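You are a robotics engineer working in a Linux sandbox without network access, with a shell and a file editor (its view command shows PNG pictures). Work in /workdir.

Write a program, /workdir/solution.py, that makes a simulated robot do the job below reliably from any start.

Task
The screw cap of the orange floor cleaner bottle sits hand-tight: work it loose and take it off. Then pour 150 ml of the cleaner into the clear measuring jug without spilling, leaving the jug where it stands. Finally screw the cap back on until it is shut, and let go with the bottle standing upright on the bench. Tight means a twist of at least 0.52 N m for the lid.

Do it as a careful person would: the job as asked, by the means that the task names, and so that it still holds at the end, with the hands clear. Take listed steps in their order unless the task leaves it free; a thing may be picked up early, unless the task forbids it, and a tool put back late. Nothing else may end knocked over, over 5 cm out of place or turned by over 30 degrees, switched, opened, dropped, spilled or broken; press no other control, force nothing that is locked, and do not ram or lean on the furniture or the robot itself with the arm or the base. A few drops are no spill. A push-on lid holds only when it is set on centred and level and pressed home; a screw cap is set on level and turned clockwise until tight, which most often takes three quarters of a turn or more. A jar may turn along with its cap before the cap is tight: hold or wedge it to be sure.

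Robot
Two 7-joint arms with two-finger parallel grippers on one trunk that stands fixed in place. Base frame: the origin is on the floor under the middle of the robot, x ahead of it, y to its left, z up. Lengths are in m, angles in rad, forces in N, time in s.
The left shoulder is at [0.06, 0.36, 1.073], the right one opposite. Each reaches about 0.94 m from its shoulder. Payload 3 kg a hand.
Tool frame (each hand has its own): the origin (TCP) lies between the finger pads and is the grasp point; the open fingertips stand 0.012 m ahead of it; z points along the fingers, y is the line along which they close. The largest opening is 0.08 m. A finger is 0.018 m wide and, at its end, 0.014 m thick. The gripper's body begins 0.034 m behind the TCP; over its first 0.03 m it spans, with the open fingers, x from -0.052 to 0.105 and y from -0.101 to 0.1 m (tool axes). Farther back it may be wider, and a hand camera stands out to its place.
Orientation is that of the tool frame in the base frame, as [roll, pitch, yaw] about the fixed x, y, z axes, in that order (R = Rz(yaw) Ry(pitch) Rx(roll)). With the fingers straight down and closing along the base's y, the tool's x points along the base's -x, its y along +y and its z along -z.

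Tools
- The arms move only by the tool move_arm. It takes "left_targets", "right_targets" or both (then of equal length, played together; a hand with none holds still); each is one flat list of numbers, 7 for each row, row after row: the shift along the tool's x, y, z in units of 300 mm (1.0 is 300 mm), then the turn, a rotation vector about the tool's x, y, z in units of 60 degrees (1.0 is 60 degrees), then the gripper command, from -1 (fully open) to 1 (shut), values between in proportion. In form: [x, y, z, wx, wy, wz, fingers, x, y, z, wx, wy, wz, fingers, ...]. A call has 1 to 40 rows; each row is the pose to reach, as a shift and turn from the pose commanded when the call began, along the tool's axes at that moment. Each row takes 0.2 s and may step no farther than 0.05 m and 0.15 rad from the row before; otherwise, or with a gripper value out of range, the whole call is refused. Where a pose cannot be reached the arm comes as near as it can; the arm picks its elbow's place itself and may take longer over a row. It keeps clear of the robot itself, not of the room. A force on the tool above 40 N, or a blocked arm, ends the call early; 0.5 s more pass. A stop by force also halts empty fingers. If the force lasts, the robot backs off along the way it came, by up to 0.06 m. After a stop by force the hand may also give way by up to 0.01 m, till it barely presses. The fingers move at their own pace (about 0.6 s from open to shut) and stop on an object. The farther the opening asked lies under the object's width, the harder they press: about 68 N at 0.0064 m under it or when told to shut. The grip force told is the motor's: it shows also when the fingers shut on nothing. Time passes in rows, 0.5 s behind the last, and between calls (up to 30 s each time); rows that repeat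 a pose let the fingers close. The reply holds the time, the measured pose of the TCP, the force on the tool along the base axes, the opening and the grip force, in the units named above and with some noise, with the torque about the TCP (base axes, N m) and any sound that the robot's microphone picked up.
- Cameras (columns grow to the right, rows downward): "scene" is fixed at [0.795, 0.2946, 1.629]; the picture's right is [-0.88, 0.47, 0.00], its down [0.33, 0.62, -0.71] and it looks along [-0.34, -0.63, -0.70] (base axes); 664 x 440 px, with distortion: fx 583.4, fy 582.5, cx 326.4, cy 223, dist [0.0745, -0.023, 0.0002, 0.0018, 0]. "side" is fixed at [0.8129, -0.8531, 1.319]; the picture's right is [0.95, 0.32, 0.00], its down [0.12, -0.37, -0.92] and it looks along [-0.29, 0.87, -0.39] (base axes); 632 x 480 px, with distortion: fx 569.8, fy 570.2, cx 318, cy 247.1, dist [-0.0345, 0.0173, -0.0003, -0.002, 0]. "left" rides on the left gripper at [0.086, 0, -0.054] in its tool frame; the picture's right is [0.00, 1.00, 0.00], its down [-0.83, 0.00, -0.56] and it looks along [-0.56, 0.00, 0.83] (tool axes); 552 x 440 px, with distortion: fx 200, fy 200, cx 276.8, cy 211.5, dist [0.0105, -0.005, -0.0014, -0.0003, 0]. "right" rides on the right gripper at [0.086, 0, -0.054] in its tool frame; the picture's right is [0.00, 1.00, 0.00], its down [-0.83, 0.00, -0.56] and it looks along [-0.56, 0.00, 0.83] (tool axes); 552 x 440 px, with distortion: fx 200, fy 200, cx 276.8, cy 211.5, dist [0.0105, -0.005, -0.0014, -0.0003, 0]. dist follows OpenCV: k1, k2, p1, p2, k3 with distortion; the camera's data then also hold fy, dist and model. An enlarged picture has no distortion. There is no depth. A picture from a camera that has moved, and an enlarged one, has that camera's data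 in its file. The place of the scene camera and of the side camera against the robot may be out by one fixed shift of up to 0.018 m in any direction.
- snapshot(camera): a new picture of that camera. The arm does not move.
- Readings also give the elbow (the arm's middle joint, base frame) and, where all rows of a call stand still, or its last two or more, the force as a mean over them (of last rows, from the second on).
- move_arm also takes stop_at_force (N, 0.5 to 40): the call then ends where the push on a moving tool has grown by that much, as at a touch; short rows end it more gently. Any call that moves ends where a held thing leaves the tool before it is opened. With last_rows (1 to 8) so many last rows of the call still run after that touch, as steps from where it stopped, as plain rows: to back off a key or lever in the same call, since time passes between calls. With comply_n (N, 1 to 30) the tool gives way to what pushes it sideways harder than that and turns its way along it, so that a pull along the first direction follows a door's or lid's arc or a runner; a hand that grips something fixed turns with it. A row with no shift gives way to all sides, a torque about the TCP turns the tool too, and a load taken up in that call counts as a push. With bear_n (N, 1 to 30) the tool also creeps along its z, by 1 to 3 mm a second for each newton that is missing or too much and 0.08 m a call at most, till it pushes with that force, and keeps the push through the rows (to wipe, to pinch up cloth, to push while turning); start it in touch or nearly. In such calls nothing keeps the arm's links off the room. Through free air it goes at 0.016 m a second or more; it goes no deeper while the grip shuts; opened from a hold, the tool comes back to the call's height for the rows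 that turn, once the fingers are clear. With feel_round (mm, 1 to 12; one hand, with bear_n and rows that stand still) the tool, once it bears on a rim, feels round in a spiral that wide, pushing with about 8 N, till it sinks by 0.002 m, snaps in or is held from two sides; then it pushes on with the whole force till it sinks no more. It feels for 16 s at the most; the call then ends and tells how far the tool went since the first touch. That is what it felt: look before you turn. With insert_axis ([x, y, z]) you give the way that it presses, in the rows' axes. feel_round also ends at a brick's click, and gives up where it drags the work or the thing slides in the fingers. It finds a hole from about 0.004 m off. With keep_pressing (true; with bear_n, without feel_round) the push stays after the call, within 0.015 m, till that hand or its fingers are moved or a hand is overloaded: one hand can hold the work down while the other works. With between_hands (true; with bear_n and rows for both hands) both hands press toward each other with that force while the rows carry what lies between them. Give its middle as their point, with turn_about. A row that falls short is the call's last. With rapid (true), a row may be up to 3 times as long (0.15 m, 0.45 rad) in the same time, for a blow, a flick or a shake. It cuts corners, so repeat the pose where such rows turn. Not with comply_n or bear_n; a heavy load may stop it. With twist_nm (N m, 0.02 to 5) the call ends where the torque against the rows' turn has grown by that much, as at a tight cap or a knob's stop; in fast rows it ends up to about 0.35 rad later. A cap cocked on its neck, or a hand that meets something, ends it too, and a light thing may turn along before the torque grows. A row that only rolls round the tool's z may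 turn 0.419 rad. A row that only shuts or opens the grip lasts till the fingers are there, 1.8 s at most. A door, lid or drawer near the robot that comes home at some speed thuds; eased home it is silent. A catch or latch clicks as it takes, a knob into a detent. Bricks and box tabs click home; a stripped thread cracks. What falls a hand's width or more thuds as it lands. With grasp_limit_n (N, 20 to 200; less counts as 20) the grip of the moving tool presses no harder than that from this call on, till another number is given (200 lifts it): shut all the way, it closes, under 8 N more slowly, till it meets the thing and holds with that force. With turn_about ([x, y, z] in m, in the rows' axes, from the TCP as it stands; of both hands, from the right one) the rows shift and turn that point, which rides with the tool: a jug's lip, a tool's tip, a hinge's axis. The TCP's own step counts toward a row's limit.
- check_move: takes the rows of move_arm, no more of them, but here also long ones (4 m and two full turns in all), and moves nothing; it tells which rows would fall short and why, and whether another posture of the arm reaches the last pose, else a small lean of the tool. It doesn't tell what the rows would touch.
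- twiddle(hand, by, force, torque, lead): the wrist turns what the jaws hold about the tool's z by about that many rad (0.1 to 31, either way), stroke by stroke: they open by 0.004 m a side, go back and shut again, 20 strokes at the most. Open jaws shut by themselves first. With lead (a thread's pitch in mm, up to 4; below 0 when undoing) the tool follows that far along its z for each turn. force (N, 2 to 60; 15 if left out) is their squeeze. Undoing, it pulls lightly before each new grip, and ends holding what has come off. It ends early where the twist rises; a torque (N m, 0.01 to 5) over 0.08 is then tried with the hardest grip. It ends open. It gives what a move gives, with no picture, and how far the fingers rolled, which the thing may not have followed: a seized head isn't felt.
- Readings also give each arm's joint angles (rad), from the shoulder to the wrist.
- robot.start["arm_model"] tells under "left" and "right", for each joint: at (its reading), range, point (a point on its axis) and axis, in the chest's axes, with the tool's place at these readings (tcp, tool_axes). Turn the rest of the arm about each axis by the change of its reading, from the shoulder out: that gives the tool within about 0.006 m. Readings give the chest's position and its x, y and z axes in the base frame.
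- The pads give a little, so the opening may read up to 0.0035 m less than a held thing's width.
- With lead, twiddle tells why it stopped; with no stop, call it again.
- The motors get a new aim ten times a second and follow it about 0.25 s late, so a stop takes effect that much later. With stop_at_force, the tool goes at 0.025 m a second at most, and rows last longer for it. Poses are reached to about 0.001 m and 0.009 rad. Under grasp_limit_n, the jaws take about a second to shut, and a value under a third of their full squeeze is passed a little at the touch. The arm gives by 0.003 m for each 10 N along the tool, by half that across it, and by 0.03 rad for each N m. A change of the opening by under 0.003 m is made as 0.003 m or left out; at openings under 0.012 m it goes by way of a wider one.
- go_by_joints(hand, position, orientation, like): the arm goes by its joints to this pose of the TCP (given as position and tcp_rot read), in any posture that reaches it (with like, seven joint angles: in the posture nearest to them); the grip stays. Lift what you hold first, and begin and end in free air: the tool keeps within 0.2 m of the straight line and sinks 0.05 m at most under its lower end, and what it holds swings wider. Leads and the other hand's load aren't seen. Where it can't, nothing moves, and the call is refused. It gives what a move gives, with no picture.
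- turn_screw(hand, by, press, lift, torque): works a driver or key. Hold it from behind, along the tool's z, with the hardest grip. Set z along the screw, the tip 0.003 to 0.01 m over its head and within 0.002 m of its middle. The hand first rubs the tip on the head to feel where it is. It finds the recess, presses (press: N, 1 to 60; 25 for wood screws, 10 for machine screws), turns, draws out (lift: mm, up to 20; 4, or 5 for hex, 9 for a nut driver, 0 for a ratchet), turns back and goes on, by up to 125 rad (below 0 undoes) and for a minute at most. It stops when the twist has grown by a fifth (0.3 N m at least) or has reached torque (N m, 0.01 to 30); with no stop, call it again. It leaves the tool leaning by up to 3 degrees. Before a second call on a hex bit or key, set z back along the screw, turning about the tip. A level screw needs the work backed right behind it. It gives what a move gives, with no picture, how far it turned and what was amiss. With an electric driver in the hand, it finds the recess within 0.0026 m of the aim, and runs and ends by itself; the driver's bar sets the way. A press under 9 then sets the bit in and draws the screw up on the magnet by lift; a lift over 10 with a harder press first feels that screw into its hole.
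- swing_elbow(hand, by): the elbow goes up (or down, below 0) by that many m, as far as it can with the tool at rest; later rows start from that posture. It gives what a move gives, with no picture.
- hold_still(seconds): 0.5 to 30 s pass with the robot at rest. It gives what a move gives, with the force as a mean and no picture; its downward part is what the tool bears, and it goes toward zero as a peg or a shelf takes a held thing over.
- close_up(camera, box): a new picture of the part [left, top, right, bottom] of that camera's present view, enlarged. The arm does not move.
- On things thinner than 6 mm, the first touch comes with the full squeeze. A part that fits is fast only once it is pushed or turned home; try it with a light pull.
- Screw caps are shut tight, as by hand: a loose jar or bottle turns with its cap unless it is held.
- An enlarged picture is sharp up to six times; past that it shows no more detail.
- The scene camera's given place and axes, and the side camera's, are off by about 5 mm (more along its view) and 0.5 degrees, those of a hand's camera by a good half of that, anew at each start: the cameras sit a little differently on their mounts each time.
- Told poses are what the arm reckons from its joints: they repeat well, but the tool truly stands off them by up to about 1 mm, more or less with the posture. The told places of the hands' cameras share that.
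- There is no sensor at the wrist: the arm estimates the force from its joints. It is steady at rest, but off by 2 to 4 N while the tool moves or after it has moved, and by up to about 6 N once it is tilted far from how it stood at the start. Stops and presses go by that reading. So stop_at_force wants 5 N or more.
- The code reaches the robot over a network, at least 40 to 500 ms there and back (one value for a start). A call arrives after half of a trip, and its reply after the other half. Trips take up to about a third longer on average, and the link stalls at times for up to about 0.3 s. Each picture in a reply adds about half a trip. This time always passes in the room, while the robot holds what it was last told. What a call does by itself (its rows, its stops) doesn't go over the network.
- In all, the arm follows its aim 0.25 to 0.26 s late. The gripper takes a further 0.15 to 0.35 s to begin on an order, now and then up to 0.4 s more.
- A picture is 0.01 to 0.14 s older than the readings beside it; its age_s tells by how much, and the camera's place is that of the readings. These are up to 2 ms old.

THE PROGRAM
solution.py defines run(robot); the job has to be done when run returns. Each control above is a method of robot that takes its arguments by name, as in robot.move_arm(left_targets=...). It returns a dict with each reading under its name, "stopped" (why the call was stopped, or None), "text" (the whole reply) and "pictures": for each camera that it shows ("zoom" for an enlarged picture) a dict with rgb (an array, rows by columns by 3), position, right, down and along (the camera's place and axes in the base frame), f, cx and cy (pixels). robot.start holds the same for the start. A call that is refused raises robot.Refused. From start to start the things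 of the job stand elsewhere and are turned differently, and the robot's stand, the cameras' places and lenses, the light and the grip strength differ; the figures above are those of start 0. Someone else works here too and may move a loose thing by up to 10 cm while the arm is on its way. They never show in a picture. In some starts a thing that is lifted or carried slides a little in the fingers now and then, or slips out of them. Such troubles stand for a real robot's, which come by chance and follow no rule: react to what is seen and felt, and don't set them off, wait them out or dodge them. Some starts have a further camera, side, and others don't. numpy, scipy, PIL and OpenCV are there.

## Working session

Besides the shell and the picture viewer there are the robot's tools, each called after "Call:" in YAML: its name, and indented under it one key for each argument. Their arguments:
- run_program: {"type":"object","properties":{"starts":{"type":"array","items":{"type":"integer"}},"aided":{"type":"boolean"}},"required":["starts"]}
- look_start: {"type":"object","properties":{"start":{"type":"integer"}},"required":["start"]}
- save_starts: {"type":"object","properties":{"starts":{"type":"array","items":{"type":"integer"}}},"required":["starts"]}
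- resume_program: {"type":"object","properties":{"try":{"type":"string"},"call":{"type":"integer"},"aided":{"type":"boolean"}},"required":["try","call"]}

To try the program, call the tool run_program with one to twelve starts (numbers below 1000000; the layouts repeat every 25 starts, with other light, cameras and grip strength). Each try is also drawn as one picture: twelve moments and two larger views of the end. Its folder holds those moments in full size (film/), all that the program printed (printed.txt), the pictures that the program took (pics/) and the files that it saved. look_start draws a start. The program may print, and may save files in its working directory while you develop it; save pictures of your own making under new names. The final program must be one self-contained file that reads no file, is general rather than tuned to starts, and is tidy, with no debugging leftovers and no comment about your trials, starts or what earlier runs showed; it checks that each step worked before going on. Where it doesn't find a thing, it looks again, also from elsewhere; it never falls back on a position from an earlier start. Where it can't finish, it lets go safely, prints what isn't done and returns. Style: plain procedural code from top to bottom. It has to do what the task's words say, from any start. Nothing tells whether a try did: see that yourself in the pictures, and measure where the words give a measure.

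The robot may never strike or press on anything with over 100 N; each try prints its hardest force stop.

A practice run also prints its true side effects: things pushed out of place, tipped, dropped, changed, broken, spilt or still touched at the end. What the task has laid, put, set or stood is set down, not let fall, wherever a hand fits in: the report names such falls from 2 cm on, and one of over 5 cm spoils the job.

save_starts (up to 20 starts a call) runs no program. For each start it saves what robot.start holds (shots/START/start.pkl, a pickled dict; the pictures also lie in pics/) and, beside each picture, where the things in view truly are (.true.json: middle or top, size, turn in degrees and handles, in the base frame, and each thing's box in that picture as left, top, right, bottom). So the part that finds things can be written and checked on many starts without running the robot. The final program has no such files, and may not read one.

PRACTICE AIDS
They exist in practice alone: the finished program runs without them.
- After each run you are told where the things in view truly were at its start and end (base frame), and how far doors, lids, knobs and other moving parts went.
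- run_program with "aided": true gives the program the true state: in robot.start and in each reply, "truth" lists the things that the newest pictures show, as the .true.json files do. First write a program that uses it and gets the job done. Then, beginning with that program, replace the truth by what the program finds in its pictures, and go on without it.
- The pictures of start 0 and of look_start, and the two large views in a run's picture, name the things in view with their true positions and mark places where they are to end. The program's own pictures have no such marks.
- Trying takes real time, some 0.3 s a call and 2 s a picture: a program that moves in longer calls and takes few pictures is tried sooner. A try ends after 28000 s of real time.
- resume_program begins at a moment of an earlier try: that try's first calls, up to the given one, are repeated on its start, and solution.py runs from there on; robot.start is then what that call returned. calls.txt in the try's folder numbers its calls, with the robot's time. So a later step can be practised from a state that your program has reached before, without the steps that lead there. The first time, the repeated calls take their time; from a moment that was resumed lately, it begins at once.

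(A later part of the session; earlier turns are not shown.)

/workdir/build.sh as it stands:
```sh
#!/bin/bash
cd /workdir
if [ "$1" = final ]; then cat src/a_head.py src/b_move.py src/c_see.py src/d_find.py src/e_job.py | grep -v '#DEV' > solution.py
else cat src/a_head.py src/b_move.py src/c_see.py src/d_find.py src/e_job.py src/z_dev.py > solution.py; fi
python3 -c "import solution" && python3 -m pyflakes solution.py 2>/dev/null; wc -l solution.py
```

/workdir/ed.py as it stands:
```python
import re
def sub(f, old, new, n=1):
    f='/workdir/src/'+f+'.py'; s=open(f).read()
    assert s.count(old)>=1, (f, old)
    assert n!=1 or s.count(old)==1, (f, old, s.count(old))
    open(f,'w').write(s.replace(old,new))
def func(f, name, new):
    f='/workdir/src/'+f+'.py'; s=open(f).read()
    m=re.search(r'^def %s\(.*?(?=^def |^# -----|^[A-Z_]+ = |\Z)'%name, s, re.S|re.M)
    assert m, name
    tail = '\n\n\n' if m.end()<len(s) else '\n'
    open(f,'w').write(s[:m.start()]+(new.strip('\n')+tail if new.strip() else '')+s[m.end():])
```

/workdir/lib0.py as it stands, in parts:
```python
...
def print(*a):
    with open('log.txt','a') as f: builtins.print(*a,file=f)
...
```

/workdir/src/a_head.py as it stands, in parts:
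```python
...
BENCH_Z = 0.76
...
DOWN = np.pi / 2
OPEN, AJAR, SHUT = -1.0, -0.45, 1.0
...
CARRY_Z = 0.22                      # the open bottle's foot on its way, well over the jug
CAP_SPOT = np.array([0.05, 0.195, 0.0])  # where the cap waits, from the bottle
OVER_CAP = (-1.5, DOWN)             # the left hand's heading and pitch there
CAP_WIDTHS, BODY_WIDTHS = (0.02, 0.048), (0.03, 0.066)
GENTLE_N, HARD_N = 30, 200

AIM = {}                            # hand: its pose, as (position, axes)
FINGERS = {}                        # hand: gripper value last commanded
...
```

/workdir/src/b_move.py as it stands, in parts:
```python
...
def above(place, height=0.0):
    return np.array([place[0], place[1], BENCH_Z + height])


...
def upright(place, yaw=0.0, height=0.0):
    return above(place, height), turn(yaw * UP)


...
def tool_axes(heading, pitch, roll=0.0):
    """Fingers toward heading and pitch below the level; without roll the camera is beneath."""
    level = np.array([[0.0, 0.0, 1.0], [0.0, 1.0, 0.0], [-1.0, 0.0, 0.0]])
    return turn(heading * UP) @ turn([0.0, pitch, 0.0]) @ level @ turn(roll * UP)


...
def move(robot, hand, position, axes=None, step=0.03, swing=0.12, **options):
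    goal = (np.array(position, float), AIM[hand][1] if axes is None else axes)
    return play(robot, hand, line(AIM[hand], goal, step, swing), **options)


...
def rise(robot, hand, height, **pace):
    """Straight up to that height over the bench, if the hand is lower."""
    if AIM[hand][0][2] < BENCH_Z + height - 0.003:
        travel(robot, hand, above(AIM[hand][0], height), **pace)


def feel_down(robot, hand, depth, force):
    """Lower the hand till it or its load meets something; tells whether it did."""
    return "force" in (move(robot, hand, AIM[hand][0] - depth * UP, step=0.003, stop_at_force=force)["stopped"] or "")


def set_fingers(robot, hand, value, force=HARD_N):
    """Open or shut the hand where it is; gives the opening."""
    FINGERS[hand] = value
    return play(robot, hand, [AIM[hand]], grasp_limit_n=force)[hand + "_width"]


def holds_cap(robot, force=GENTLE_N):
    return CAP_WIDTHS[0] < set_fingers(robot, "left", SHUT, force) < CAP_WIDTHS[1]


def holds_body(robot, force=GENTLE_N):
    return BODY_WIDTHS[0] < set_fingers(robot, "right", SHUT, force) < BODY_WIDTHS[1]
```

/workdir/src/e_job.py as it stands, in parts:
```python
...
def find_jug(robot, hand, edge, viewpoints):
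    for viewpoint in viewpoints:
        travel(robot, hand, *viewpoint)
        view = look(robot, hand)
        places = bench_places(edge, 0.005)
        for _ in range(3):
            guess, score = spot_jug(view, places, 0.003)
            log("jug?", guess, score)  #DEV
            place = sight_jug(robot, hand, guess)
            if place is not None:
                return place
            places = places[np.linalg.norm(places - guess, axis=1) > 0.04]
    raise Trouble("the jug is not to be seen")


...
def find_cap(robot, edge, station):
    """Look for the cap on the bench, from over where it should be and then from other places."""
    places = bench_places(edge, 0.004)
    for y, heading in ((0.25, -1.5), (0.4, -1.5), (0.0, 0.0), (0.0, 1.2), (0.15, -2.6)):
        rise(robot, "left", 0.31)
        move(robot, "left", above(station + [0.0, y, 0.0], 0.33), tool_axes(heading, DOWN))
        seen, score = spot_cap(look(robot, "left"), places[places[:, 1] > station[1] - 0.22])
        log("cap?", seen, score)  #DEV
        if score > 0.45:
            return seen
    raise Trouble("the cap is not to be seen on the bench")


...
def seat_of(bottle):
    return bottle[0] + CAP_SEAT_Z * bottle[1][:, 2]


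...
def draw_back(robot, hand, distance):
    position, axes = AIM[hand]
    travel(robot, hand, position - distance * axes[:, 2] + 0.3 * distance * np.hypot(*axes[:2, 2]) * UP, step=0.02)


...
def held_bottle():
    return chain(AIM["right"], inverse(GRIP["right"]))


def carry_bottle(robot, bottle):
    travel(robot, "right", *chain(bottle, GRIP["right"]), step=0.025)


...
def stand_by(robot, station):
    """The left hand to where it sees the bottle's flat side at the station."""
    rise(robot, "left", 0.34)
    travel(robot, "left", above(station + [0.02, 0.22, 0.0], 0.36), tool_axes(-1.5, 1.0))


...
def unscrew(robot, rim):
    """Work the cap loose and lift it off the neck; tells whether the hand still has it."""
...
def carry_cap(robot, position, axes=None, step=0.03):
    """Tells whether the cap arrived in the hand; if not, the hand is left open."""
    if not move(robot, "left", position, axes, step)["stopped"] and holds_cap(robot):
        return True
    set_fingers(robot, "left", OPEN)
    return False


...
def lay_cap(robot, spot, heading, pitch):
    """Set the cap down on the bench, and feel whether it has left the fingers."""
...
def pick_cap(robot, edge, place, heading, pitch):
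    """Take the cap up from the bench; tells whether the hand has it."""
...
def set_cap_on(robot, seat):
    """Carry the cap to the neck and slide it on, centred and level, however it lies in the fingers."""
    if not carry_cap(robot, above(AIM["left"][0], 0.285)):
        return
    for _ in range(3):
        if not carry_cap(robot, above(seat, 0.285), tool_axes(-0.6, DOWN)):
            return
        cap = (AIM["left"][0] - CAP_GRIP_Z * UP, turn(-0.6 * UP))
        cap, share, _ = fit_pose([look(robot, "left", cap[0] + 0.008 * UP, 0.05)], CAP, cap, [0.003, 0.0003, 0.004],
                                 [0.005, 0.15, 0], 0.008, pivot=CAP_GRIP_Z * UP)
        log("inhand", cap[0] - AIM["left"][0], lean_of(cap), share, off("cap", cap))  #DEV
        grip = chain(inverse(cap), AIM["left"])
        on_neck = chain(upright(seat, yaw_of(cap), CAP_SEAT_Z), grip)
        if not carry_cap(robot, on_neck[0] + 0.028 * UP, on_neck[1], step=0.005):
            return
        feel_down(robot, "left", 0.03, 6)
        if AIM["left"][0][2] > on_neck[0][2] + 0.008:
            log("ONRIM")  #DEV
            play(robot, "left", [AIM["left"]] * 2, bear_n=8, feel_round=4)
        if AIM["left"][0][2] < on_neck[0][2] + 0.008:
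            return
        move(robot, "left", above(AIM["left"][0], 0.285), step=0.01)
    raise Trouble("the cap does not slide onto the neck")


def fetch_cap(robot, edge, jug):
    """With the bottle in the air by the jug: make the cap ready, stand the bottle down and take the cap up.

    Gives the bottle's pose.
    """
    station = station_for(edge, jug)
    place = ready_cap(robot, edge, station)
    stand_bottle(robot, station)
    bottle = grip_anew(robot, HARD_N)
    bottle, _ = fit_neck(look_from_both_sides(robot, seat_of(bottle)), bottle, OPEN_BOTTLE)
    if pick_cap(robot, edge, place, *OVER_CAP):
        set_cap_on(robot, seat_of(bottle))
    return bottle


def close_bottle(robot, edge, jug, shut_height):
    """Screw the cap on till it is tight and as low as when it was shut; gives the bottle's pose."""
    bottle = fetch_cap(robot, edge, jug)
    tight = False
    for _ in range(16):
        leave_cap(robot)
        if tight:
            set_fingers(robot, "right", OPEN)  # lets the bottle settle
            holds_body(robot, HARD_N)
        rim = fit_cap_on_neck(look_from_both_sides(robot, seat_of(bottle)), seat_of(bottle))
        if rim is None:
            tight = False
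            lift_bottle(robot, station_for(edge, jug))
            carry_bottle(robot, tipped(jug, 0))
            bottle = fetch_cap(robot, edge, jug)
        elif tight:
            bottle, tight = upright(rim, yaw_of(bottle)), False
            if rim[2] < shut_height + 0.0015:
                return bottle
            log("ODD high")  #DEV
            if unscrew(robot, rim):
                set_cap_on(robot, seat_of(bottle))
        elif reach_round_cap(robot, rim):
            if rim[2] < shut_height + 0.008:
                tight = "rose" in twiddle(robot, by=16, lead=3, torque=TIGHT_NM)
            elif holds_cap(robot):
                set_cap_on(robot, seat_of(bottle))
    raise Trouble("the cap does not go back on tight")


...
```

View /workdir/runs/039_start4/film.png

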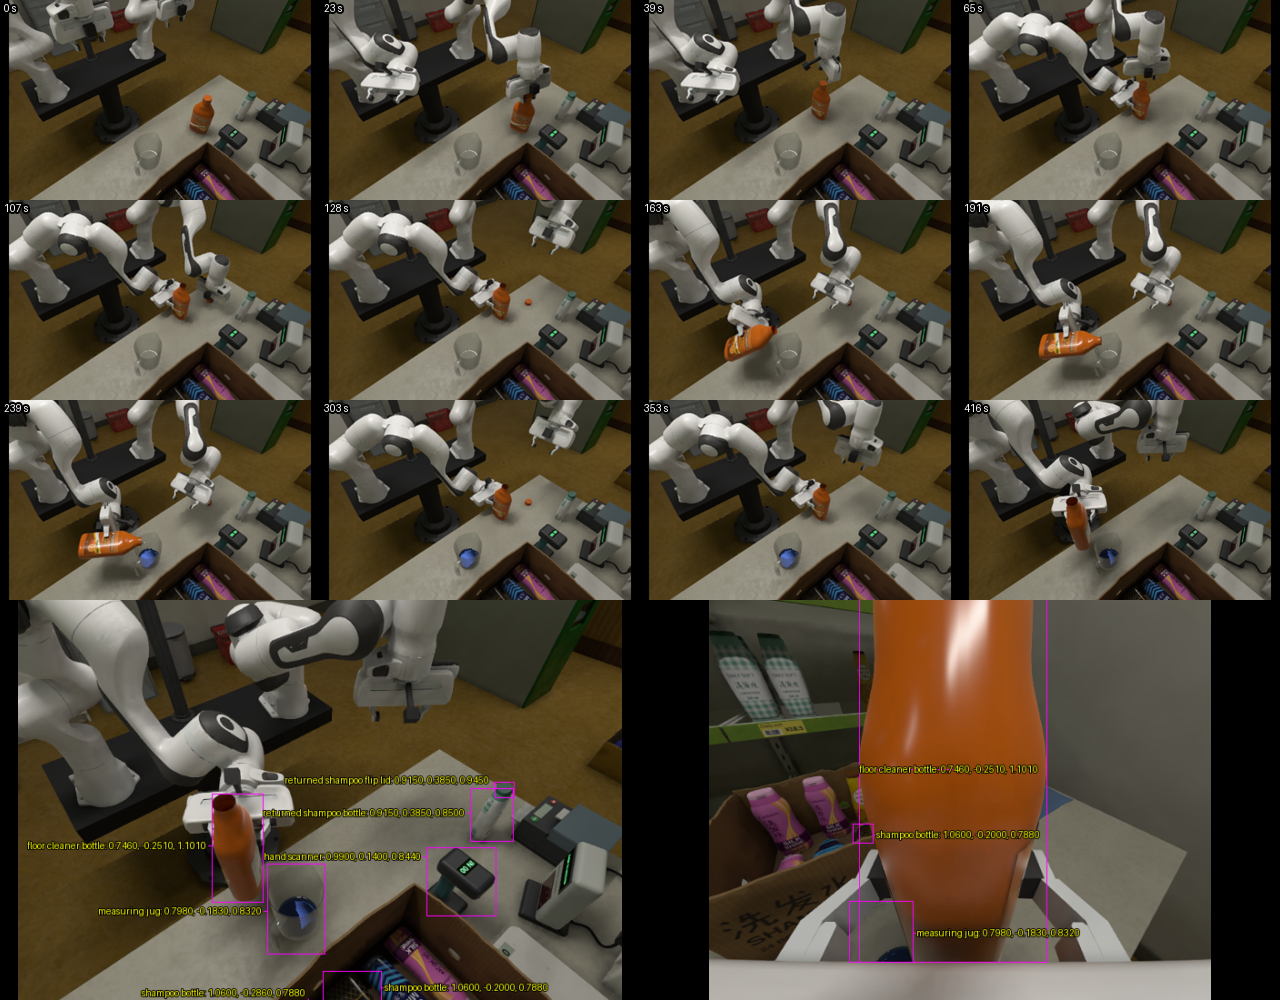

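```bash
cd /workdir; for r in runs/0*; do f=$r/log.txt; [ -f $f ] || continue; if grep -q "left the tool" $f; then echo "== $r $(grep -m1 ' edge ' $f | cut -d' ' -f3-)"; grep -n "left the tool\| cap? " $f | cut -c1-75 | sed 's/F=.*//' ; fi; done; grep -B6 -A8 "ODD rub" runs/039_start15/log.txt runs/039_start19/log.txt | cut -c1-190
```

```text
== runs/010_start1 0.556
129:L t=248 p=[0.643, 0.131, 1.077] e=0.0/0.000 
== runs/011_start0 edge 0.604
48:L t=97 p=[0.7339, 0.2534, 1.0456] 
== runs/012_start4 edge 0.604
153:# 60 cap? [0.734, 0.32, 0.76] 0.9454
182:L t=279 p=[0.7142, 0.2255, 1.0497] 
188:# 70 cap? [0.646, 0.188, 0.76] 1.0
216:# 76 cap? [0.742, 0.308, 0.76] 1.0
243:L t=374 p=[0.7385, 0.3118, 0.913] 
249:# 86 cap? [0.706, 0.292, 0.76] 0.6218
251:# 87 cap? [0.706, 0.292, 0.76] 0.7733
== runs/018_start21 edge 0.6
78:R t=148 p=[0.6091, -0.2977, 1.0798] 
== runs/018_start5 edge 0.65
71:L t=129 p=[0.7891, 0.2881, 0.8996] 
178:# 84 cap? [0.708, 0.352, 0.76] 0.4003
180:# 85 cap? [0.708, 0.352, 0.76] 0.3636
182:# 86 cap? [0.712, 0.356, 0.76] 1.0
== runs/028_start5 
5:# 1 cap? [0.716, 0.348, 0.76] 0.6114
38:# 5 cap? [0.772, 0.292, 0.76] 0.9708
71:# 9 cap? [0.772, 0.3, 0.76] 0.9755
104:# 13 cap? [0.772, 0.284, 0.76] 0.9798
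137:# 17 cap? [0.772, 0.292, 0.76] 0.9914
170:# 21 cap? [0.768, 0.284, 0.76] 0.9702
190:L t=603 p=[0.7383, 0.2948, 0.8603] 
196:# 25 cap? [0.808, 0.292, 0.76] 0.944
213:L t=645 p=[0.7447, 0.2947, 0.8603] 
219:# 29 cap? [0.844, 0.288, 0.76] 1.0
252:# 33 cap? [0.736, 0.3, 0.76] 0.8943
== runs/031_start12 edge 0.608
179:# 78 cap? [0.766, 0.292, 0.76] 1.0
213:L t=451 p=[0.767, 0.2981, 1.0459] 
235:# 92 cap? [0.77, 0.296, 0.76] 1.0
268:# 96 cap? [0.69, 0.292, 0.76] 0.7789
301:# 100 cap? [0.702, 0.3, 0.76] 0.9402
316:L t=663 p=[0.703, 0.3002, 0.8581] 
320:# 104 cap? [0.738, 0.308, 0.76] 1.0
338:L t=703 p=[0.7393, 0.3142, 0.8424] 
342:# 108 cap? [0.738, 0.312, 0.76] 1.0
360:L t=744 p=[0.7382, 0.3152, 0.8454] 
364:# 112 cap? [0.738, 0.308, 0.76] 1.0
397:# 116 cap? [0.686, 0.308, 0.76] 0.9468
427:# 120 cap? [0.69, 0.292, 0.76] 0.8775
== runs/031_start5 edge 0.65
72:L t=131 p=[0.7869, 0.2926, 0.8316] 
184:# 84 cap? [0.772, 0.292, 0.76] 0.9988
== runs/039_start4 edge 0.604
181:# 85 cap? [0.734, 0.32, 0.76] 1.0
224:L t=348 p=[0.7247, 0.2791, 1.0452] 
252:# 103 cap? [0.942, 0.368, 0.76] 0.2503
254:# 104 cap? [0.942, 0.324, 0.76] 0.1413
256:# 105 cap? [0.954, 0.444, 0.76] 0.124
258:# 106 cap? [0.95, 0.468, 0.76] 0.0718
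260:# 107 cap? [0.922, 0.448, 0.76] 0.1984
runs/039_start15/log.txt-L t=23 p=[0.6738, 0.2163, 1.0148] F=[-2.0, -0.2, -5.4] Tz=-0.02 w=0.0384 q=[0.0, 0.3, 0.2, 1.8, -0.1, 1.0, -0.1] 
runs/039_start15/log.txt-L t=24 p=[0.6919, 0.2168, 1.0144] F=[-1.6, -1.7, -5.4] Tz=-0.10 w=0.0384 q=[0.0, 0.4, 0.2, 1.7, -0.1, 1.1, -0.1] 
runs/039_start15/log.txt-L t=28 p=[0.6942, 0.2162, 1.0147] F=[-1.6, -1.9, -4.6] Tz=0.03 w=0.0384 q=[0.2, 0.4, 0.0, 1.7, -0.0, 1.1, 1.1] 
runs/039_start15/log.txt-L t=30 p=[0.6941, 0.216, 1.0029] F=[-2.1, -0.8, -3.2] Tz=0.15 w=0.0384 q=[0.2, 0.4, 0.0, 1.7, -0.0, 1.0, 1.1] stopped in row 9 (left hand): the force on the tool cha
runs/039_start15/log.txt-L t=32 p=[0.6938, 0.2163, 1.0029] F=[-1.1, -1.6, -0.1] Tz=0.10 w=0.0800 q=[0.2, 0.4, 0.0, 1.7, -0.0, 1.0, 1.1] 
runs/039_start15/log.txt-# 9 bottle [0.6868, 0.2323, 0.76] -0.264 0.3816 OFF [-3.2, 8.3, -2.0] yaw -12 tilt 0.0/5
runs/039_start15/log.txt:# 9 ODD rub
runs/039_start15/log.txt-L t=34 p=[0.6935, 0.2159, 0.9945] F=[-0.8, -1.7, 0.0] Tz=0.08 w=0.0800 q=[0.2, 0.4, 0.0, 1.8, -0.0, 1.0, 1.1] 
runs/039_start15/log.txt-L t=35 p=[0.6946, 0.2165, 1.0133] F=[-1.1, 0.4, -0.1] Tz=-0.06 w=0.0800 q=[0.2, 0.4, 0.0, 1.7, -0.0, 1.1, 1.1] 
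runs/039_start15/log.txt-# 10 bottle [0.6938, 0.2158, 0.76] -0.0376 0.9167 OFF [-4.2, -0.2, 0.0] yaw 1 tilt 0.0/0
runs/039_start15/log.txt-L t=37 p=[0.6945, 0.216, 1.0938] F=[-1.7, -1.2, 0.6] Tz=0.07 w=0.0800 q=[0.2, 0.3, 0.0, 1.6, -0.0, 1.2, 1.1] 
runs/039_start15/log.txt-# 11 bottle [0.6941, 0.2158, 0.76] -0.0292 0.8546 OFF [-3.9, -0.2, 0.0] yaw 1 tilt 0.0/0
runs/039_start15/log.txt-L t=39 p=[0.6943, 0.2163, 1.0692] F=[-1.9, -1.5, -0.2] Tz=-0.08 w=0.0800 q=[0.2, 0.3, -0.0, 1.7, 0.0, 1.2, 1.4] 
runs/039_start15/log.txt-# 12 bottle [0.6945, 0.2146, 0.76] -0.038 0.9321 OFF [-3.5, -1.4, 0.0] yaw 1 tilt 0.0/0
runs/039_start15/log.txt-R t=44 p=[0.5027, 0.2227, 1.0104] F=[1.2, -1.9, 1.9] Tz=0.31 w=0.0800 q=[0.8, 0.7, 0.4, 1.8, -2.0, 1.5, -0.8] 
--
runs/039_start19/log.txt-L t=31 p=[0.746, 0.0992, 1.0139] F=[-1.5, 1.1, -3.6] Tz=0.17 w=0.0388 q=[0.1, 0.4, 0.3, 1.8, 0.0, 0.5, -0.3] 
runs/039_start19/log.txt-L t=34 p=[0.644, 0.0996, 1.0147] F=[0.6, 2.2, -4.6] Tz=0.00 w=0.0388 q=[0.1, 0.2, 0.3, 2.2, 0.1, 0.3, -0.3] 
runs/039_start19/log.txt-L t=36 p=[0.6432, 0.0999, 1.0136] F=[0.0, 1.9, -4.6] Tz=0.04 w=0.0388 q=[0.3, 0.2, 0.1, 2.2, -0.3, 0.4, 0.5] 
runs/039_start19/log.txt-L t=38 p=[0.6436, 0.1005, 1.001] F=[1.2, 0.8, -1.9] Tz=0.02 w=0.0388 q=[0.3, 0.2, 0.1, 2.2, -0.3, 0.3, 0.5] stopped in row 9 (left hand): the force on the tool chang
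runs/039_start19/log.txt-L t=40 p=[0.6441, 0.1006, 1.0018] F=[1.5, 0.7, -0.2] Tz=0.15 w=0.0800 q=[0.3, 0.2, 0.1, 2.2, -0.3, 0.3, 0.5] 
runs/039_start19/log.txt-# 9 bottle [0.6528, 0.0972, 0.76] -0.7537 0.4546 OFF [10.8, -2.8, 0.0] yaw -10 tilt 0.0/0
runs/039_start19/log.txt:# 9 ODD rub
runs/039_start19/log.txt-L t=42 p=[0.6442, 0.1004, 0.9926] F=[2.8, 2.1, 0.6] Tz=0.03 w=0.0800 q=[0.3, 0.2, 0.1, 2.2, -0.3, 0.3, 0.5] 
runs/039_start19/log.txt-L t=44 p=[0.6429, 0.1009, 1.0109] F=[1.2, 1.0, -2.3] Tz=-0.13 w=0.0800 q=[0.3, 0.2, 0.1, 2.2, -0.3, 0.4, 0.5] 
runs/039_start19/log.txt-# 10 bottle [0.6431, 0.0991, 0.76] -0.5706 0.6687 OFF [1.1, -0.9, 0.0] yaw 0 tilt 0.0/0
runs/039_start19/log.txt-L t=47 p=[0.6077, 0.108, 1.093] F=[1.3, 1.7, -0.9] Tz=-0.22 w=0.0800 q=[0.3, -0.0, 0.1, 2.2, -0.2, 0.5, 0.4] 
runs/039_start19/log.txt-# 11 bottle [0.6428, 0.0998, 0.76] -0.5771 0.6748 OFF [0.8, -0.2, 0.0] yaw -0 tilt 0.0/0
runs/039_start19/log.txt-L t=48 p=[0.6075, 0.1081, 1.1] F=[1.1, 1.8, -0.7] Tz=0.00 w=0.0800 q=[0.3, -0.0, 0.1, 2.2, -0.2, 0.5, 0.4] 
runs/039_start19/log.txt-L t=50 p=[0.6428, 0.1003, 1.0999] F=[1.8, 2.6, 0.5] Tz=0.22 w=0.0800 q=[0.3, 0.3, 0.1, 1.7, -0.0, 1.2, 0.0] 
runs/039_start19/log.txt-L t=51 p=[0.6427, 0.1002, 1.0917] F=[1.5, 1.6, -0.2] Tz=-0.02 w=0.0800 q=[0.3, 0.3, 0.1, 1.7, -0.0, 1.2, 0.0] 
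```

```bash
cd /workdir; cp -r src src_v3; cat > /tmp/e.py <<'EOF'
from ed import *
sub('e_job', "((0.25, -1.5), (0.4, -1.5), (0.0, 0.0), (0.0, 1.2), (0.15, -2.6))", "((0.25, -1.5), (0.4, -1.5), (0.15, -2.6), (0.0, 0.0), (0.0, 1.2))")
sub('a_head', '''OVER_CAP = (-1.5, DOWN)             # the left hand's heading and pitch there
''', '''OVER_CAP = (-1.5, DOWN)             # the left hand's heading and pitch there
BESIDE_NECK = np.array([0.015, 0.04, 0.0])  # where the cap's way from there comes up past the neck
''')
sub('e_job', '''    if not carry_cap(robot, above(AIM["left"][0], 0.285)):
        return
    for _ in range(3):
''', '''    for _ in range(3):
''')
sub('e_job', '''    if pick_cap(robot, edge, place, *OVER_CAP):
        set_cap_on(robot, seat_of(bottle))
''', '''    if pick_cap(robot, edge, place, *OVER_CAP) and carry_cap(robot, above(bottle[0] + BESIDE_NECK, 0.285)):
        set_cap_on(robot, seat_of(bottle))
''')
sub('e_job', '''            elif holds_cap(robot):
                set_cap_on''', '''            elif holds_cap(robot) and carry_cap(robot, above(rim, 0.285), step=0.01):
                set_cap_on''')
sub('e_job', '''        if unscrew(robot, rim):
            lay_cap(robot, bottle[0] + CAP_SPOT, *OVER_CAP)
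''', '''        if (unscrew(robot, rim) and carry_cap(robot, above(rim + BESIDE_NECK, 0.275), tool_axes(*OVER_CAP))
                and carry_cap(robot, above(rim + CAP_SPOT, 0.1))):
            lay_cap(robot, rim + CAP_SPOT, *OVER_CAP)
''')
func('e_job', 'let_go', '''
def clear_left_hand(robot):
    if FINGERS["left"] == SHUT and holds_cap(robot):
        feel_down(robot, "left", AIM["left"][0][2] - BENCH_Z - 0.013, 6)
    set_fingers(robot, "left", OPEN)
    rise(robot, "left", 0.4)


def clear_right_hand(robot, station):
    if holds_body(robot) and held_bottle()[0][2] > BENCH_Z + 0.004:
        if held_bottle()[0][2] > BENCH_Z + 0.1:
            move(robot, "left", AIM["left"][0] + [0.0, 0.22, 0.0])
            carry_bottle(robot, upright(station, 0.0, CARRY_Z))
        feel_down(robot, "right", AIM["right"][0][2] - BENCH_Z - 0.09, 8)
    set_fingers(robot, "right", OPEN)
    draw_back(robot, "right", 0.1)


def let_go(robot, station):
    """Set down whatever the hands hold and take them away."""
    for hand in ("left", "right"):
        try:
            if hand == "left":
                clear_left_hand(robot)
            elif FINGERS["right"] == SHUT:
                clear_right_hand(robot, station)
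        except (Trouble, robot.Refused) as trouble:
            print(f"The {hand} hand could not be cleared: {trouble}.")
''')
EOF
python /tmp/e.py; ./build.sh
```

```text
1248 solution.py
```

```bash
cd /workdir; cat > /tmp/e.py <<'EOF'
from ed import *
func('e_job', 'clear_left_hand', '''
def clear_left_hand(robot, station):
    if FINGERS["left"] == SHUT and holds_cap(robot):
        feel_down(robot, "left", AIM["left"][0][2] - BENCH_Z - 0.013, 6)
    set_fingers(robot, "left", OPEN)
    rise(robot, "left", 0.4)
    if FINGERS["right"] == SHUT:
        stand_by(robot, station)
''')
func('e_job', 'clear_right_hand', '''
def clear_right_hand(robot, station):
    if FINGERS["right"] == SHUT and holds_body(robot) and held_bottle()[0][2] > BENCH_Z + 0.004:
        if held_bottle()[0][2] > BENCH_Z + 0.1:
            carry_bottle(robot, upright(station, 0.0, CARRY_Z))
        feel_down(robot, "right", AIM["right"][0][2] - BENCH_Z - 0.09, 8)
    set_fingers(robot, "right", OPEN)
    if AIM["right"][0][2] < BENCH_Z + 0.2:
        draw_back(robot, "right", 0.1)
''')
func('e_job', 'let_go', '''
def let_go(robot, station):
    """Set down whatever the hands hold and take them away."""
    for clear_hand in (clear_left_hand, clear_right_hand):
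        try:
            clear_hand(robot, station)
        except (Trouble, robot.Refused) as trouble:
            print(f"A hand could not be cleared: {trouble}.")
''')
EOF
python /tmp/e.py; ./build.sh
```

```text
1247 solution.py
```

Call:
run_program:
  starts: [4,31,32,34,36,43,50,37,55,68]
  aided: true

```text
start 4: the program ran to its end; ended at 475 s after 312 calls; force stops 0; side effects: none; picture: runs/040_start4/film.png
truly, at the start (base frame, m): floor cleaner bottle middle [0.823, 0.145, 0.884], turned 25.0 degrees; measuring jug middle [0.798, -0.183, 0.832], turned -66.0 degrees; lid middle [0.823, 0.145, 0.999], turned 25.0 degrees
truly, at the end (base frame, m): floor cleaner bottle middle [0.691, 0.13, 0.884], turned 0.0 degrees; measuring jug middle [0.798, -0.183, 0.832], turned -66.0 degrees; lid middle [0.691, 0.13, 1.003], turned -171.0 degrees; returned shampoo flip lid middle [0.915, 0.385, 0.945], turned to -0.0 degrees (shut 0.0, open 150.0); returned shampoo bottle middle [0.915, 0.385, 0.85], turned -90.0 degrees; print key middle [0.995, 0.459, 0.846], slid to -0.0 (shut 0.0, open 0.002); hand scanner middle [0.99, 0.14, 0.844], turned 90.0 degrees; printer power key middle [0.995, 0.553, 0.846], slid to -0.0 (shut 0.0, open 0.002)
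truly, parts that move: returned shampoo flip lid turns from 0 (shut) to 150 (open) degrees: -0 at the start, -0 to -0 on the way, -0 at the end; print key slides from 0 (shut) to 2 (open) mm: -0 at the start, -0 to -0 on the way, -0 at the end; pink shampoo flip lid turns from 0 (shut) to 150 (open) degrees: -0 at the start, -0 to -0 on the way, -0 at the end; pink shampoo flip lid turns from 0 (shut) to 150 (open) degrees: -0 at the start, -0 to -0 on the way, -0 at the end; pink shampoo flip lid turns from 0 (shut) to 150 (open) degrees: 0 at the start, 0 to 0 on the way, 0 at the end; printer power key slides from 0 (shut) to 2 (open) mm: -0 at the start, -0 to -0 on the way, -0 at the end; printer lid turns from 0 (shut) to 105 (open) degrees: -0 at the start, -0 to -0 on the way, -0 at the end; scanner trigger slides from 0 (shut) to 5 (open) mm: -0 at the start, -0 to -0 on the way, -0 at the end
The jug holds 149 ml.
Stopped: the cap does not slide onto the neck.
Not done: screw the cap back on.

start 31: the program ran to its end; ended at 445 s after 292 calls; force stops 0; side effects: none; picture: runs/040_start31/film.png
truly, at the start (base frame, m): floor cleaner bottle middle [0.668, 0.162, 0.884], turned -67.0 degrees; measuring jug middle [0.776, -0.172, 0.832], turned -107.0 degrees; lid middle [0.668, 0.162, 0.999], turned -67.0 degrees
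truly, at the end (base frame, m): floor cleaner bottle middle [0.694, 0.142, 0.884], turned 2.0 degrees; measuring jug middle [0.776, -0.172, 0.832], turned -107.0 degrees; lid middle [0.694, 0.142, 1.0], turned -94.0 degrees; returned shampoo flip lid middle [0.915, 0.385, 0.945], turned to -0.0 degrees (shut 0.0, open 150.0); hand scanner middle [0.99, 0.14, 0.844], turned 90.0 degrees; returned shampoo bottle middle [0.915, 0.385, 0.85], turned -90.0 degrees
truly, parts that move: returned shampoo flip lid turns from 0 (shut) to 150 (open) degrees: -0 at the start, -0 to -0 on the way, -0 at the end; print key slides from 0 (shut) to 2 (open) mm: -0 at the start, -0 to -0 on the way, -0 at the end; printer power key slides from 0 (shut) to 2 (open) mm: -0 at the start, -0 to -0 on the way, -0 at the end; printer lid turns from 0 (shut) to 105 (open) degrees: -0 at the start, -0 to -0 on the way, -0 at the end; scanner trigger slides from 0 (shut) to 5 (open) mm: -0 at the start, -0 to -0 on the way, -0 at the end; blue shampoo flip lid turns from 0 (shut) to 150 (open) degrees: -0 at the start, -0 to -0 on the way, -0 at the end; pink shampoo flip lid turns from 0 (shut) to 150 (open) degrees: -0 at the start, -0 to -0 on the way, -0 at the end
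The jug holds 151 ml.
Done.

start 32: the program ran to its end; ended at 547 s after 326 calls; force stops 0; side effects: none; picture: runs/040_start32/film.png
truly, at the start (base frame, m): floor cleaner bottle middle [0.806, 0.156, 0.884], turned -170.0 degrees; measuring jug middle [0.743, -0.092, 0.832], turned -143.0 degrees; lid middle [0.806, 0.156, 0.999], turned -170.0 degrees
truly, at the end (base frame, m): floor cleaner bottle middle [0.691, 0.221, 0.884], turned -179.0 degrees; measuring jug middle [0.743, -0.092, 0.832], turned -143.0 degrees; lid middle [0.691, 0.221, 1.0], turned 98.0 degrees; returned shampoo flip lid middle [0.915, 0.385, 0.945], turned to -0.0 degrees (shut 0.0, open 150.0); returned shampoo bottle middle [0.915, 0.385, 0.85], turned -90.0 degrees; hand scanner middle [0.99, 0.14, 0.844], turned 90.0 degrees; scanner trigger middle [0.992, 0.14, 0.866], slid to -0.0 (shut 0.0, open 0.005)
truly, parts that move: returned shampoo flip lid turns from 0 (shut) to 150 (open) degrees: -0 at the start, -0 to -0 on the way, -0 at the end; scanner trigger slides from 0 (shut) to 5 (open) mm: -0 at the start, -0 to -0 on the way, -0 at the end; print key slides from 0 (shut) to 2 (open) mm: -0 at the start, -0 to -0 on the way, -0 at the end; pink shampoo flip lid turns from 0 (shut) to 150 (open) degrees: -0 at the start, -0 to -0 on the way, -0 at the end; printer power key slides from 0 (shut) to 2 (open) mm: -0 at the start, -0 to -0 on the way, -0 at the end; printer lid turns from 0 (shut) to 105 (open) degrees: -0 at the start, -0 to -0 on the way, -0 at the end; blue shampoo flip lid turns from 0 (shut) to 150 (open) degrees: -0 at the start, -0 to -0 on the way, -0 at the end
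The jug holds 147 ml.
Done.

start 34: the program ran to its end; ended at 540 s after 314 calls; force stops 0; side effects: none; picture: runs/040_start34/film.png
truly, at the start (base frame, m): floor cleaner bottle middle [0.863, -0.004, 0.884], turned -169.0 degrees; measuring jug middle [0.777, -0.367, 0.832], turned -85.0 degrees
truly, at the end (base frame, m): floor cleaner bottle middle [0.696, 0.099, 0.884], turned -179.0 degrees; measuring jug middle [0.777, -0.367, 0.832], turned -85.0 degrees; lid middle [0.696, 0.099, 1.002], turned 1.0 degrees; returned shampoo flip lid middle [0.915, 0.335, 0.945], turned to -0.0 degrees (shut 0.0, open 150.0); returned shampoo bottle middle [0.915, 0.335, 0.85], turned -90.0 degrees; print key middle [0.995, 0.409, 0.846], slid to -0.0 (shut 0.0, open 0.002); hand scanner middle [0.99, 0.09, 0.844], turned 90.0 degrees
truly, parts that move: returned shampoo flip lid turns from 0 (shut) to 150 (open) degrees: -0 at the start, -0 to -0 on the way, -0 at the end; pink shampoo flip lid turns from 0 (shut) to 150 (open) degrees: -0 at the start, -0 to -0 on the way, -0 at the end; pink shampoo flip lid turns from 0 (shut) to 150 (open) degrees: -0 at the start, -0 to -0 on the way, -0 at the end; check scale tare button slides from 0 (shut) to 2 (open) mm: -0 at the start, -0 to -0 on the way, -0 at the end; pink shampoo flip lid turns from 0 (shut) to 150 (open) degrees: 0 at the start, 0 to 0 on the way, 0 at the end; pink shampoo flip lid turns from 0 (shut) to 150 (open) degrees: -0 at the start, -0 to -0 on the way, -0 at the end; blue shampoo flip lid turns from 0 (shut) to 150 (open) degrees: 0 at the start, 0 to 0 on the way, -0 at the end; print key slides from 0 (shut) to 2 (open) mm: -0 at the start, -0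 to -0 on the way, -0 at the end
The jug holds 150 ml.
Stopped: the cap does not slide onto the neck.
Not done: screw the cap back on.

start 36: the program ran to its end; ended at 494 s after 294 calls; force stops 0; side effects: none; picture: runs/040_start36/film.png
truly, at the start (base frame, m): floor cleaner bottle middle [0.641, 0.308, 0.884], turned -115.0 degrees; measuring jug middle [0.764, -0.008, 0.832], turned -60.0 degrees; lid middle [0.641, 0.308, 0.999], turned -115.0 degrees
truly, at the end (base frame, m): floor cleaner bottle middle [0.642, 0.231, 0.884], turned 179.0 degrees; measuring jug middle [0.764, -0.008, 0.832], turned -60.0 degrees; lid middle [0.642, 0.231, 0.999], turned 79.0 degrees; returned shampoo flip lid middle [0.865, 0.385, 0.945], turned to -0.0 degrees (shut 0.0, open 150.0); returned shampoo bottle middle [0.865, 0.385, 0.85], turned -90.0 degrees; hand scanner middle [0.94, 0.14, 0.844], turned 90.0 degrees
truly, parts that move: returned shampoo flip lid turns from 0 (shut) to 150 (open) degrees: -0 at the start, -0 to -0 on the way, -0 at the end; blue shampoo flip lid turns from 0 (shut) to 150 (open) degrees: -0 at the start, -0 to -0 on the way, -0 at the end; print key slides from 0 (shut) to 2 (open) mm: -0 at the start, -0 to -0 on the way, -0 at the end; printer power key slides from 0 (shut) to 2 (open) mm: -0 at the start, -0 to -0 on the way, -0 at the end; printer lid turns from 0 (shut) to 105 (open) degrees: -0 at the start, -0 to -0 on the way, -0 at the end; scanner trigger slides from 0 (shut) to 5 (open) mm: -0 at the start, -0 to -0 on the way, -0 at the end
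The jug holds 148 ml.
Done.

start 43: the program ran to its end; ended at 477 s after 291 calls; force stops 0; side effects: none; picture: runs/040_start43/film.png
truly, at the start (base frame, m): floor cleaner bottle middle [0.878, 0.302, 0.884], turned 150.0 degrees; measuring jug middle [0.797, -0.091, 0.832], turned -73.0 degrees
truly, at the end (base frame, m): floor cleaner bottle middle [0.737, 0.225, 0.884], turned -180.0 degrees; measuring jug middle [0.797, -0.091, 0.832], turned -73.0 degrees; lid middle [0.737, 0.225, 1.0], turned 82.0 degrees; returned shampoo flip lid middle [0.965, 0.435, 0.945], turned to -0.0 degrees (shut 0.0, open 150.0); returned shampoo bottle middle [0.965, 0.435, 0.85], turned -90.0 degrees; hand scanner middle [1.04, 0.19, 0.844], turned 90.0 degrees
truly, parts that move: returned shampoo flip lid turns from 0 (shut) to 150 (open) degrees: -0 at the start, -0 to -0 on the way, -0 at the end; print key slides from 0 (shut) to 2 (open) mm: -0 at the start, -0 to -0 on the way, -0 at the end; printer power key slides from 0 (shut) to 2 (open) mm: -0 at the start, -0 to -0 on the way, -0 at the end; printer lid turns from 0 (shut) to 105 (open) degrees: -0 at the start, -0 to -0 on the way, -0 at the end; scanner trigger slides from 0 (shut) to 5 (open) mm: -0 at the start, -0 to -0 on the way, -0 at the end; blue shampoo flip lid turns from 0 (shut) to 150 (open) degrees: -0 at the start, -0 to -0 on the way, -0 at the end
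The jug holds 148 ml.
Done.

start 50: the program ran to its end; ended at 538 s after 322 calls; force stops 1, the hardest at 54 N; side effects: none; picture: runs/040_start50/film.png
truly, at the start (base frame, m): floor cleaner bottle middle [0.676, -0.081, 0.884], turned 177.0 degrees; measuring jug middle [0.711, -0.26, 0.832], turned 107.0 degrees; lid middle [0.676, -0.081, 0.999], turned 177.0 degrees
truly, at the end (base frame, m): floor cleaner bottle middle [0.696, 0.103, 0.884], turned 179.0 degrees; measuring jug middle [0.711, -0.26, 0.832], turned 107.0 degrees; lid middle [0.696, 0.103, 1.0], turned 92.0 degrees; returned shampoo flip lid middle [0.915, 0.335, 0.945], turned to -0.0 degrees (shut 0.0, open 150.0); returned shampoo bottle middle [0.915, 0.335, 0.85], turned -90.0 degrees; hand scanner middle [0.99, 0.09, 0.844], turned 90.0 degrees; scanner trigger middle [0.992, 0.09, 0.866], slid to -0.0 (shut 0.0, open 0.005); printer power key middle [0.995, 0.503, 0.846], slid to -0.0 (shut 0.0, open 0.002)
truly, parts that move: returned shampoo flip lid turns from 0 (shut) to 150 (open) degrees: -0 at the start, -0 to -0 on the way, -0 at the end; scanner trigger slides from 0 (shut) to 5 (open) mm: -0 at the start, -0 to -0 on the way, -0 at the end; printer lid turns from 0 (shut) to 105 (open) degrees: -0 at the start, -0 to -0 on the way, -0 at the end; blue shampoo flip lid turns from 0 (shut) to 150 (open) degrees: -0 at the start, -0 to -0 on the way, -0 at the end; print key slides from 0 (shut) to 2 (open) mm: -0 at the start, -0 to -0 on the way, -0 at the end; printer power key slides from 0 (shut) to 2 (open) mm: -0 at the start, -0 to -0 on the way, -0 at the end
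The jug holds 149 ml.
Stopped: the left hand met something on its way.
Not done: screw the cap back on.

start 37: the program ran to its end; ended at 547 s after 304 calls; force stops 0; side effects: none; picture: runs/040_start37/film.png
truly, at the start (base frame, m): floor cleaner bottle middle [0.734, 0.395, 0.884], turned -160.0 degrees; measuring jug middle [0.799, -0.185, 0.832], turned 47.0 degrees; lid middle [0.734, 0.395, 0.999], turned -160.0 degrees
truly, at the end (base frame, m): floor cleaner bottle middle [0.686, 0.103, 0.884], turned 180.0 degrees; measuring jug middle [0.799, -0.185, 0.832], turned 47.0 degrees; lid middle [0.686, 0.103, 1.0], turned 87.0 degrees; returned shampoo flip lid middle [0.915, 0.385, 0.945], turned to -0.0 degrees (shut 0.0, open 150.0); hand scanner middle [0.99, 0.14, 0.844], turned 90.0 degrees; scanner trigger middle [0.992, 0.14, 0.866], slid to -0.0 (shut 0.0, open 0.005)
truly, parts that move: returned shampoo flip lid turns from 0 (shut) to 150 (open) degrees: -0 at the start, -0 to -0 on the way, -0 at the end; print key slides from 0 (shut) to 2 (open) mm: -0 at the start, -0 to -0 on the way, -0 at the end; printer power key slides from 0 (shut) to 2 (open) mm: -0 at the start, -0 to -0 on the way, -0 at the end; scanner trigger slides from 0 (shut) to 5 (open) mm: -0 at the start, -0 to -0 on the way, -0 at the end; printer lid turns from 0 (shut) to 105 (open) degrees: -0 at the start, -0 to -0 on the way, -0 at the end; blue shampoo flip lid turns from 0 (shut) to 150 (open) degrees: -0 at the start, -0 to -0 on the way, -0 at the end; pink shampoo flip lid turns from 0 (shut) to 150 (open) degrees: -0 at the start, -0 to -0 on the way, -0 at the end; pink shampoo flip lid turns from 0 (shut) to 150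 (open) degrees: -0 at the start, -0 to -0 on the way, -0 at the end
The jug holds 147 ml.
Done.

start 55: the program ran to its end; ended at 469 s after 318 calls; force stops 1, the hardest at 40 N; side effects: none; picture: runs/040_start55/film.png
truly, at the start (base frame, m): floor cleaner bottle middle [0.724, -0.037, 0.884], turned 110.0 degrees; measuring jug middle [0.835, -0.227, 0.832], turned -5.0 degrees; lid middle [0.724, -0.037, 0.999], turned 110.0 degrees
truly, at the end (base frame, m): floor cleaner bottle middle [0.732, 0.099, 0.884], turned -179.0 degrees; measuring jug middle [0.835, -0.227, 0.832], turned -5.0 degrees; lid middle [0.732, 0.099, 0.999], turned 88.0 degrees; returned shampoo flip lid middle [0.965, 0.385, 0.945], turned to -0.0 degrees (shut 0.0, open 150.0); hand scanner middle [1.04, 0.14, 0.844], turned 90.0 degrees; scanner trigger middle [1.042, 0.14, 0.866], slid to -0.0 (shut 0.0, open 0.005)
truly, parts that move: scanner trigger slides from 0 (shut) to 5 (open) mm: -0 at the start, -0 to -0 on the way, -0 at the end; returned shampoo flip lid turns from 0 (shut) to 150 (open) degrees: -0 at the start, -0 to -0 on the way, -0 at the end; print key slides from 0 (shut) to 2 (open) mm: -0 at the start, -0 to -0 on the way, -0 at the end; printer power key slides from 0 (shut) to 2 (open) mm: -0 at the start, -0 to -0 on the way, -0 at the end; printer lid turns from 0 (shut) to 105 (open) degrees: -0 at the start, -0 to -0 on the way, -0 at the end; blue shampoo flip lid turns from 0 (shut) to 150 (open) degrees: -0 at the start, -0 to -0 on the way, -0 at the end; pink shampoo flip lid turns from 0 (shut) to 150 (open) degrees: -0 at the start, -0 to -0 on the way, -0 at the end; pink shampoo flip lid turns from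 0 (shut) to 150 (open) degrees: -0 at the start, -0 to -0 on the way, -0 at the end
The jug holds 148 ml.
Done.

start 68: the program ran to its end; ended at 457 s after 289 calls; force stops 0; side effects: none; picture: runs/040_start68/film.png
truly, at the start (base frame, m): floor cleaner bottle middle [0.878, 0.302, 0.884], turned 150.0 degrees; measuring jug middle [0.797, -0.091, 0.832], turned -73.0 degrees
truly, at the end (base frame, m): floor cleaner bottle middle [0.737, 0.227, 0.884], turned -180.0 degrees; measuring jug middle [0.797, -0.091, 0.832], turned -73.0 degrees; lid middle [0.737, 0.227, 0.999], turned 83.0 degrees; returned shampoo flip lid middle [0.965, 0.435, 0.945], turned to -0.0 degrees (shut 0.0, open 150.0); returned shampoo bottle middle [0.965, 0.435, 0.85], turned -90.0 degrees; hand scanner middle [1.04, 0.19, 0.844], turned 90.0 degrees
truly, parts that move: returned shampoo flip lid turns from 0 (shut) to 150 (open) degrees: -0 at the start, -0 to -0 on the way, -0 at the end; print key slides from 0 (shut) to 2 (open) mm: -0 at the start, -0 to -0 on the way, -0 at the end; printer power key slides from 0 (shut) to 2 (open) mm: -0 at the start, -0 to -0 on the way, -0 at the end; printer lid turns from 0 (shut) to 105 (open) degrees: -0 at the start, -0 to -0 on the way, -0 at the end; scanner trigger slides from 0 (shut) to 5 (open) mm: -0 at the start, -0 to -0 on the way, -0 at the end; blue shampoo flip lid turns from 0 (shut) to 150 (open) degrees: -0 at the start, -0 to -0 on the way, -0 at the end
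The jug holds 149 ml.
Done.
```

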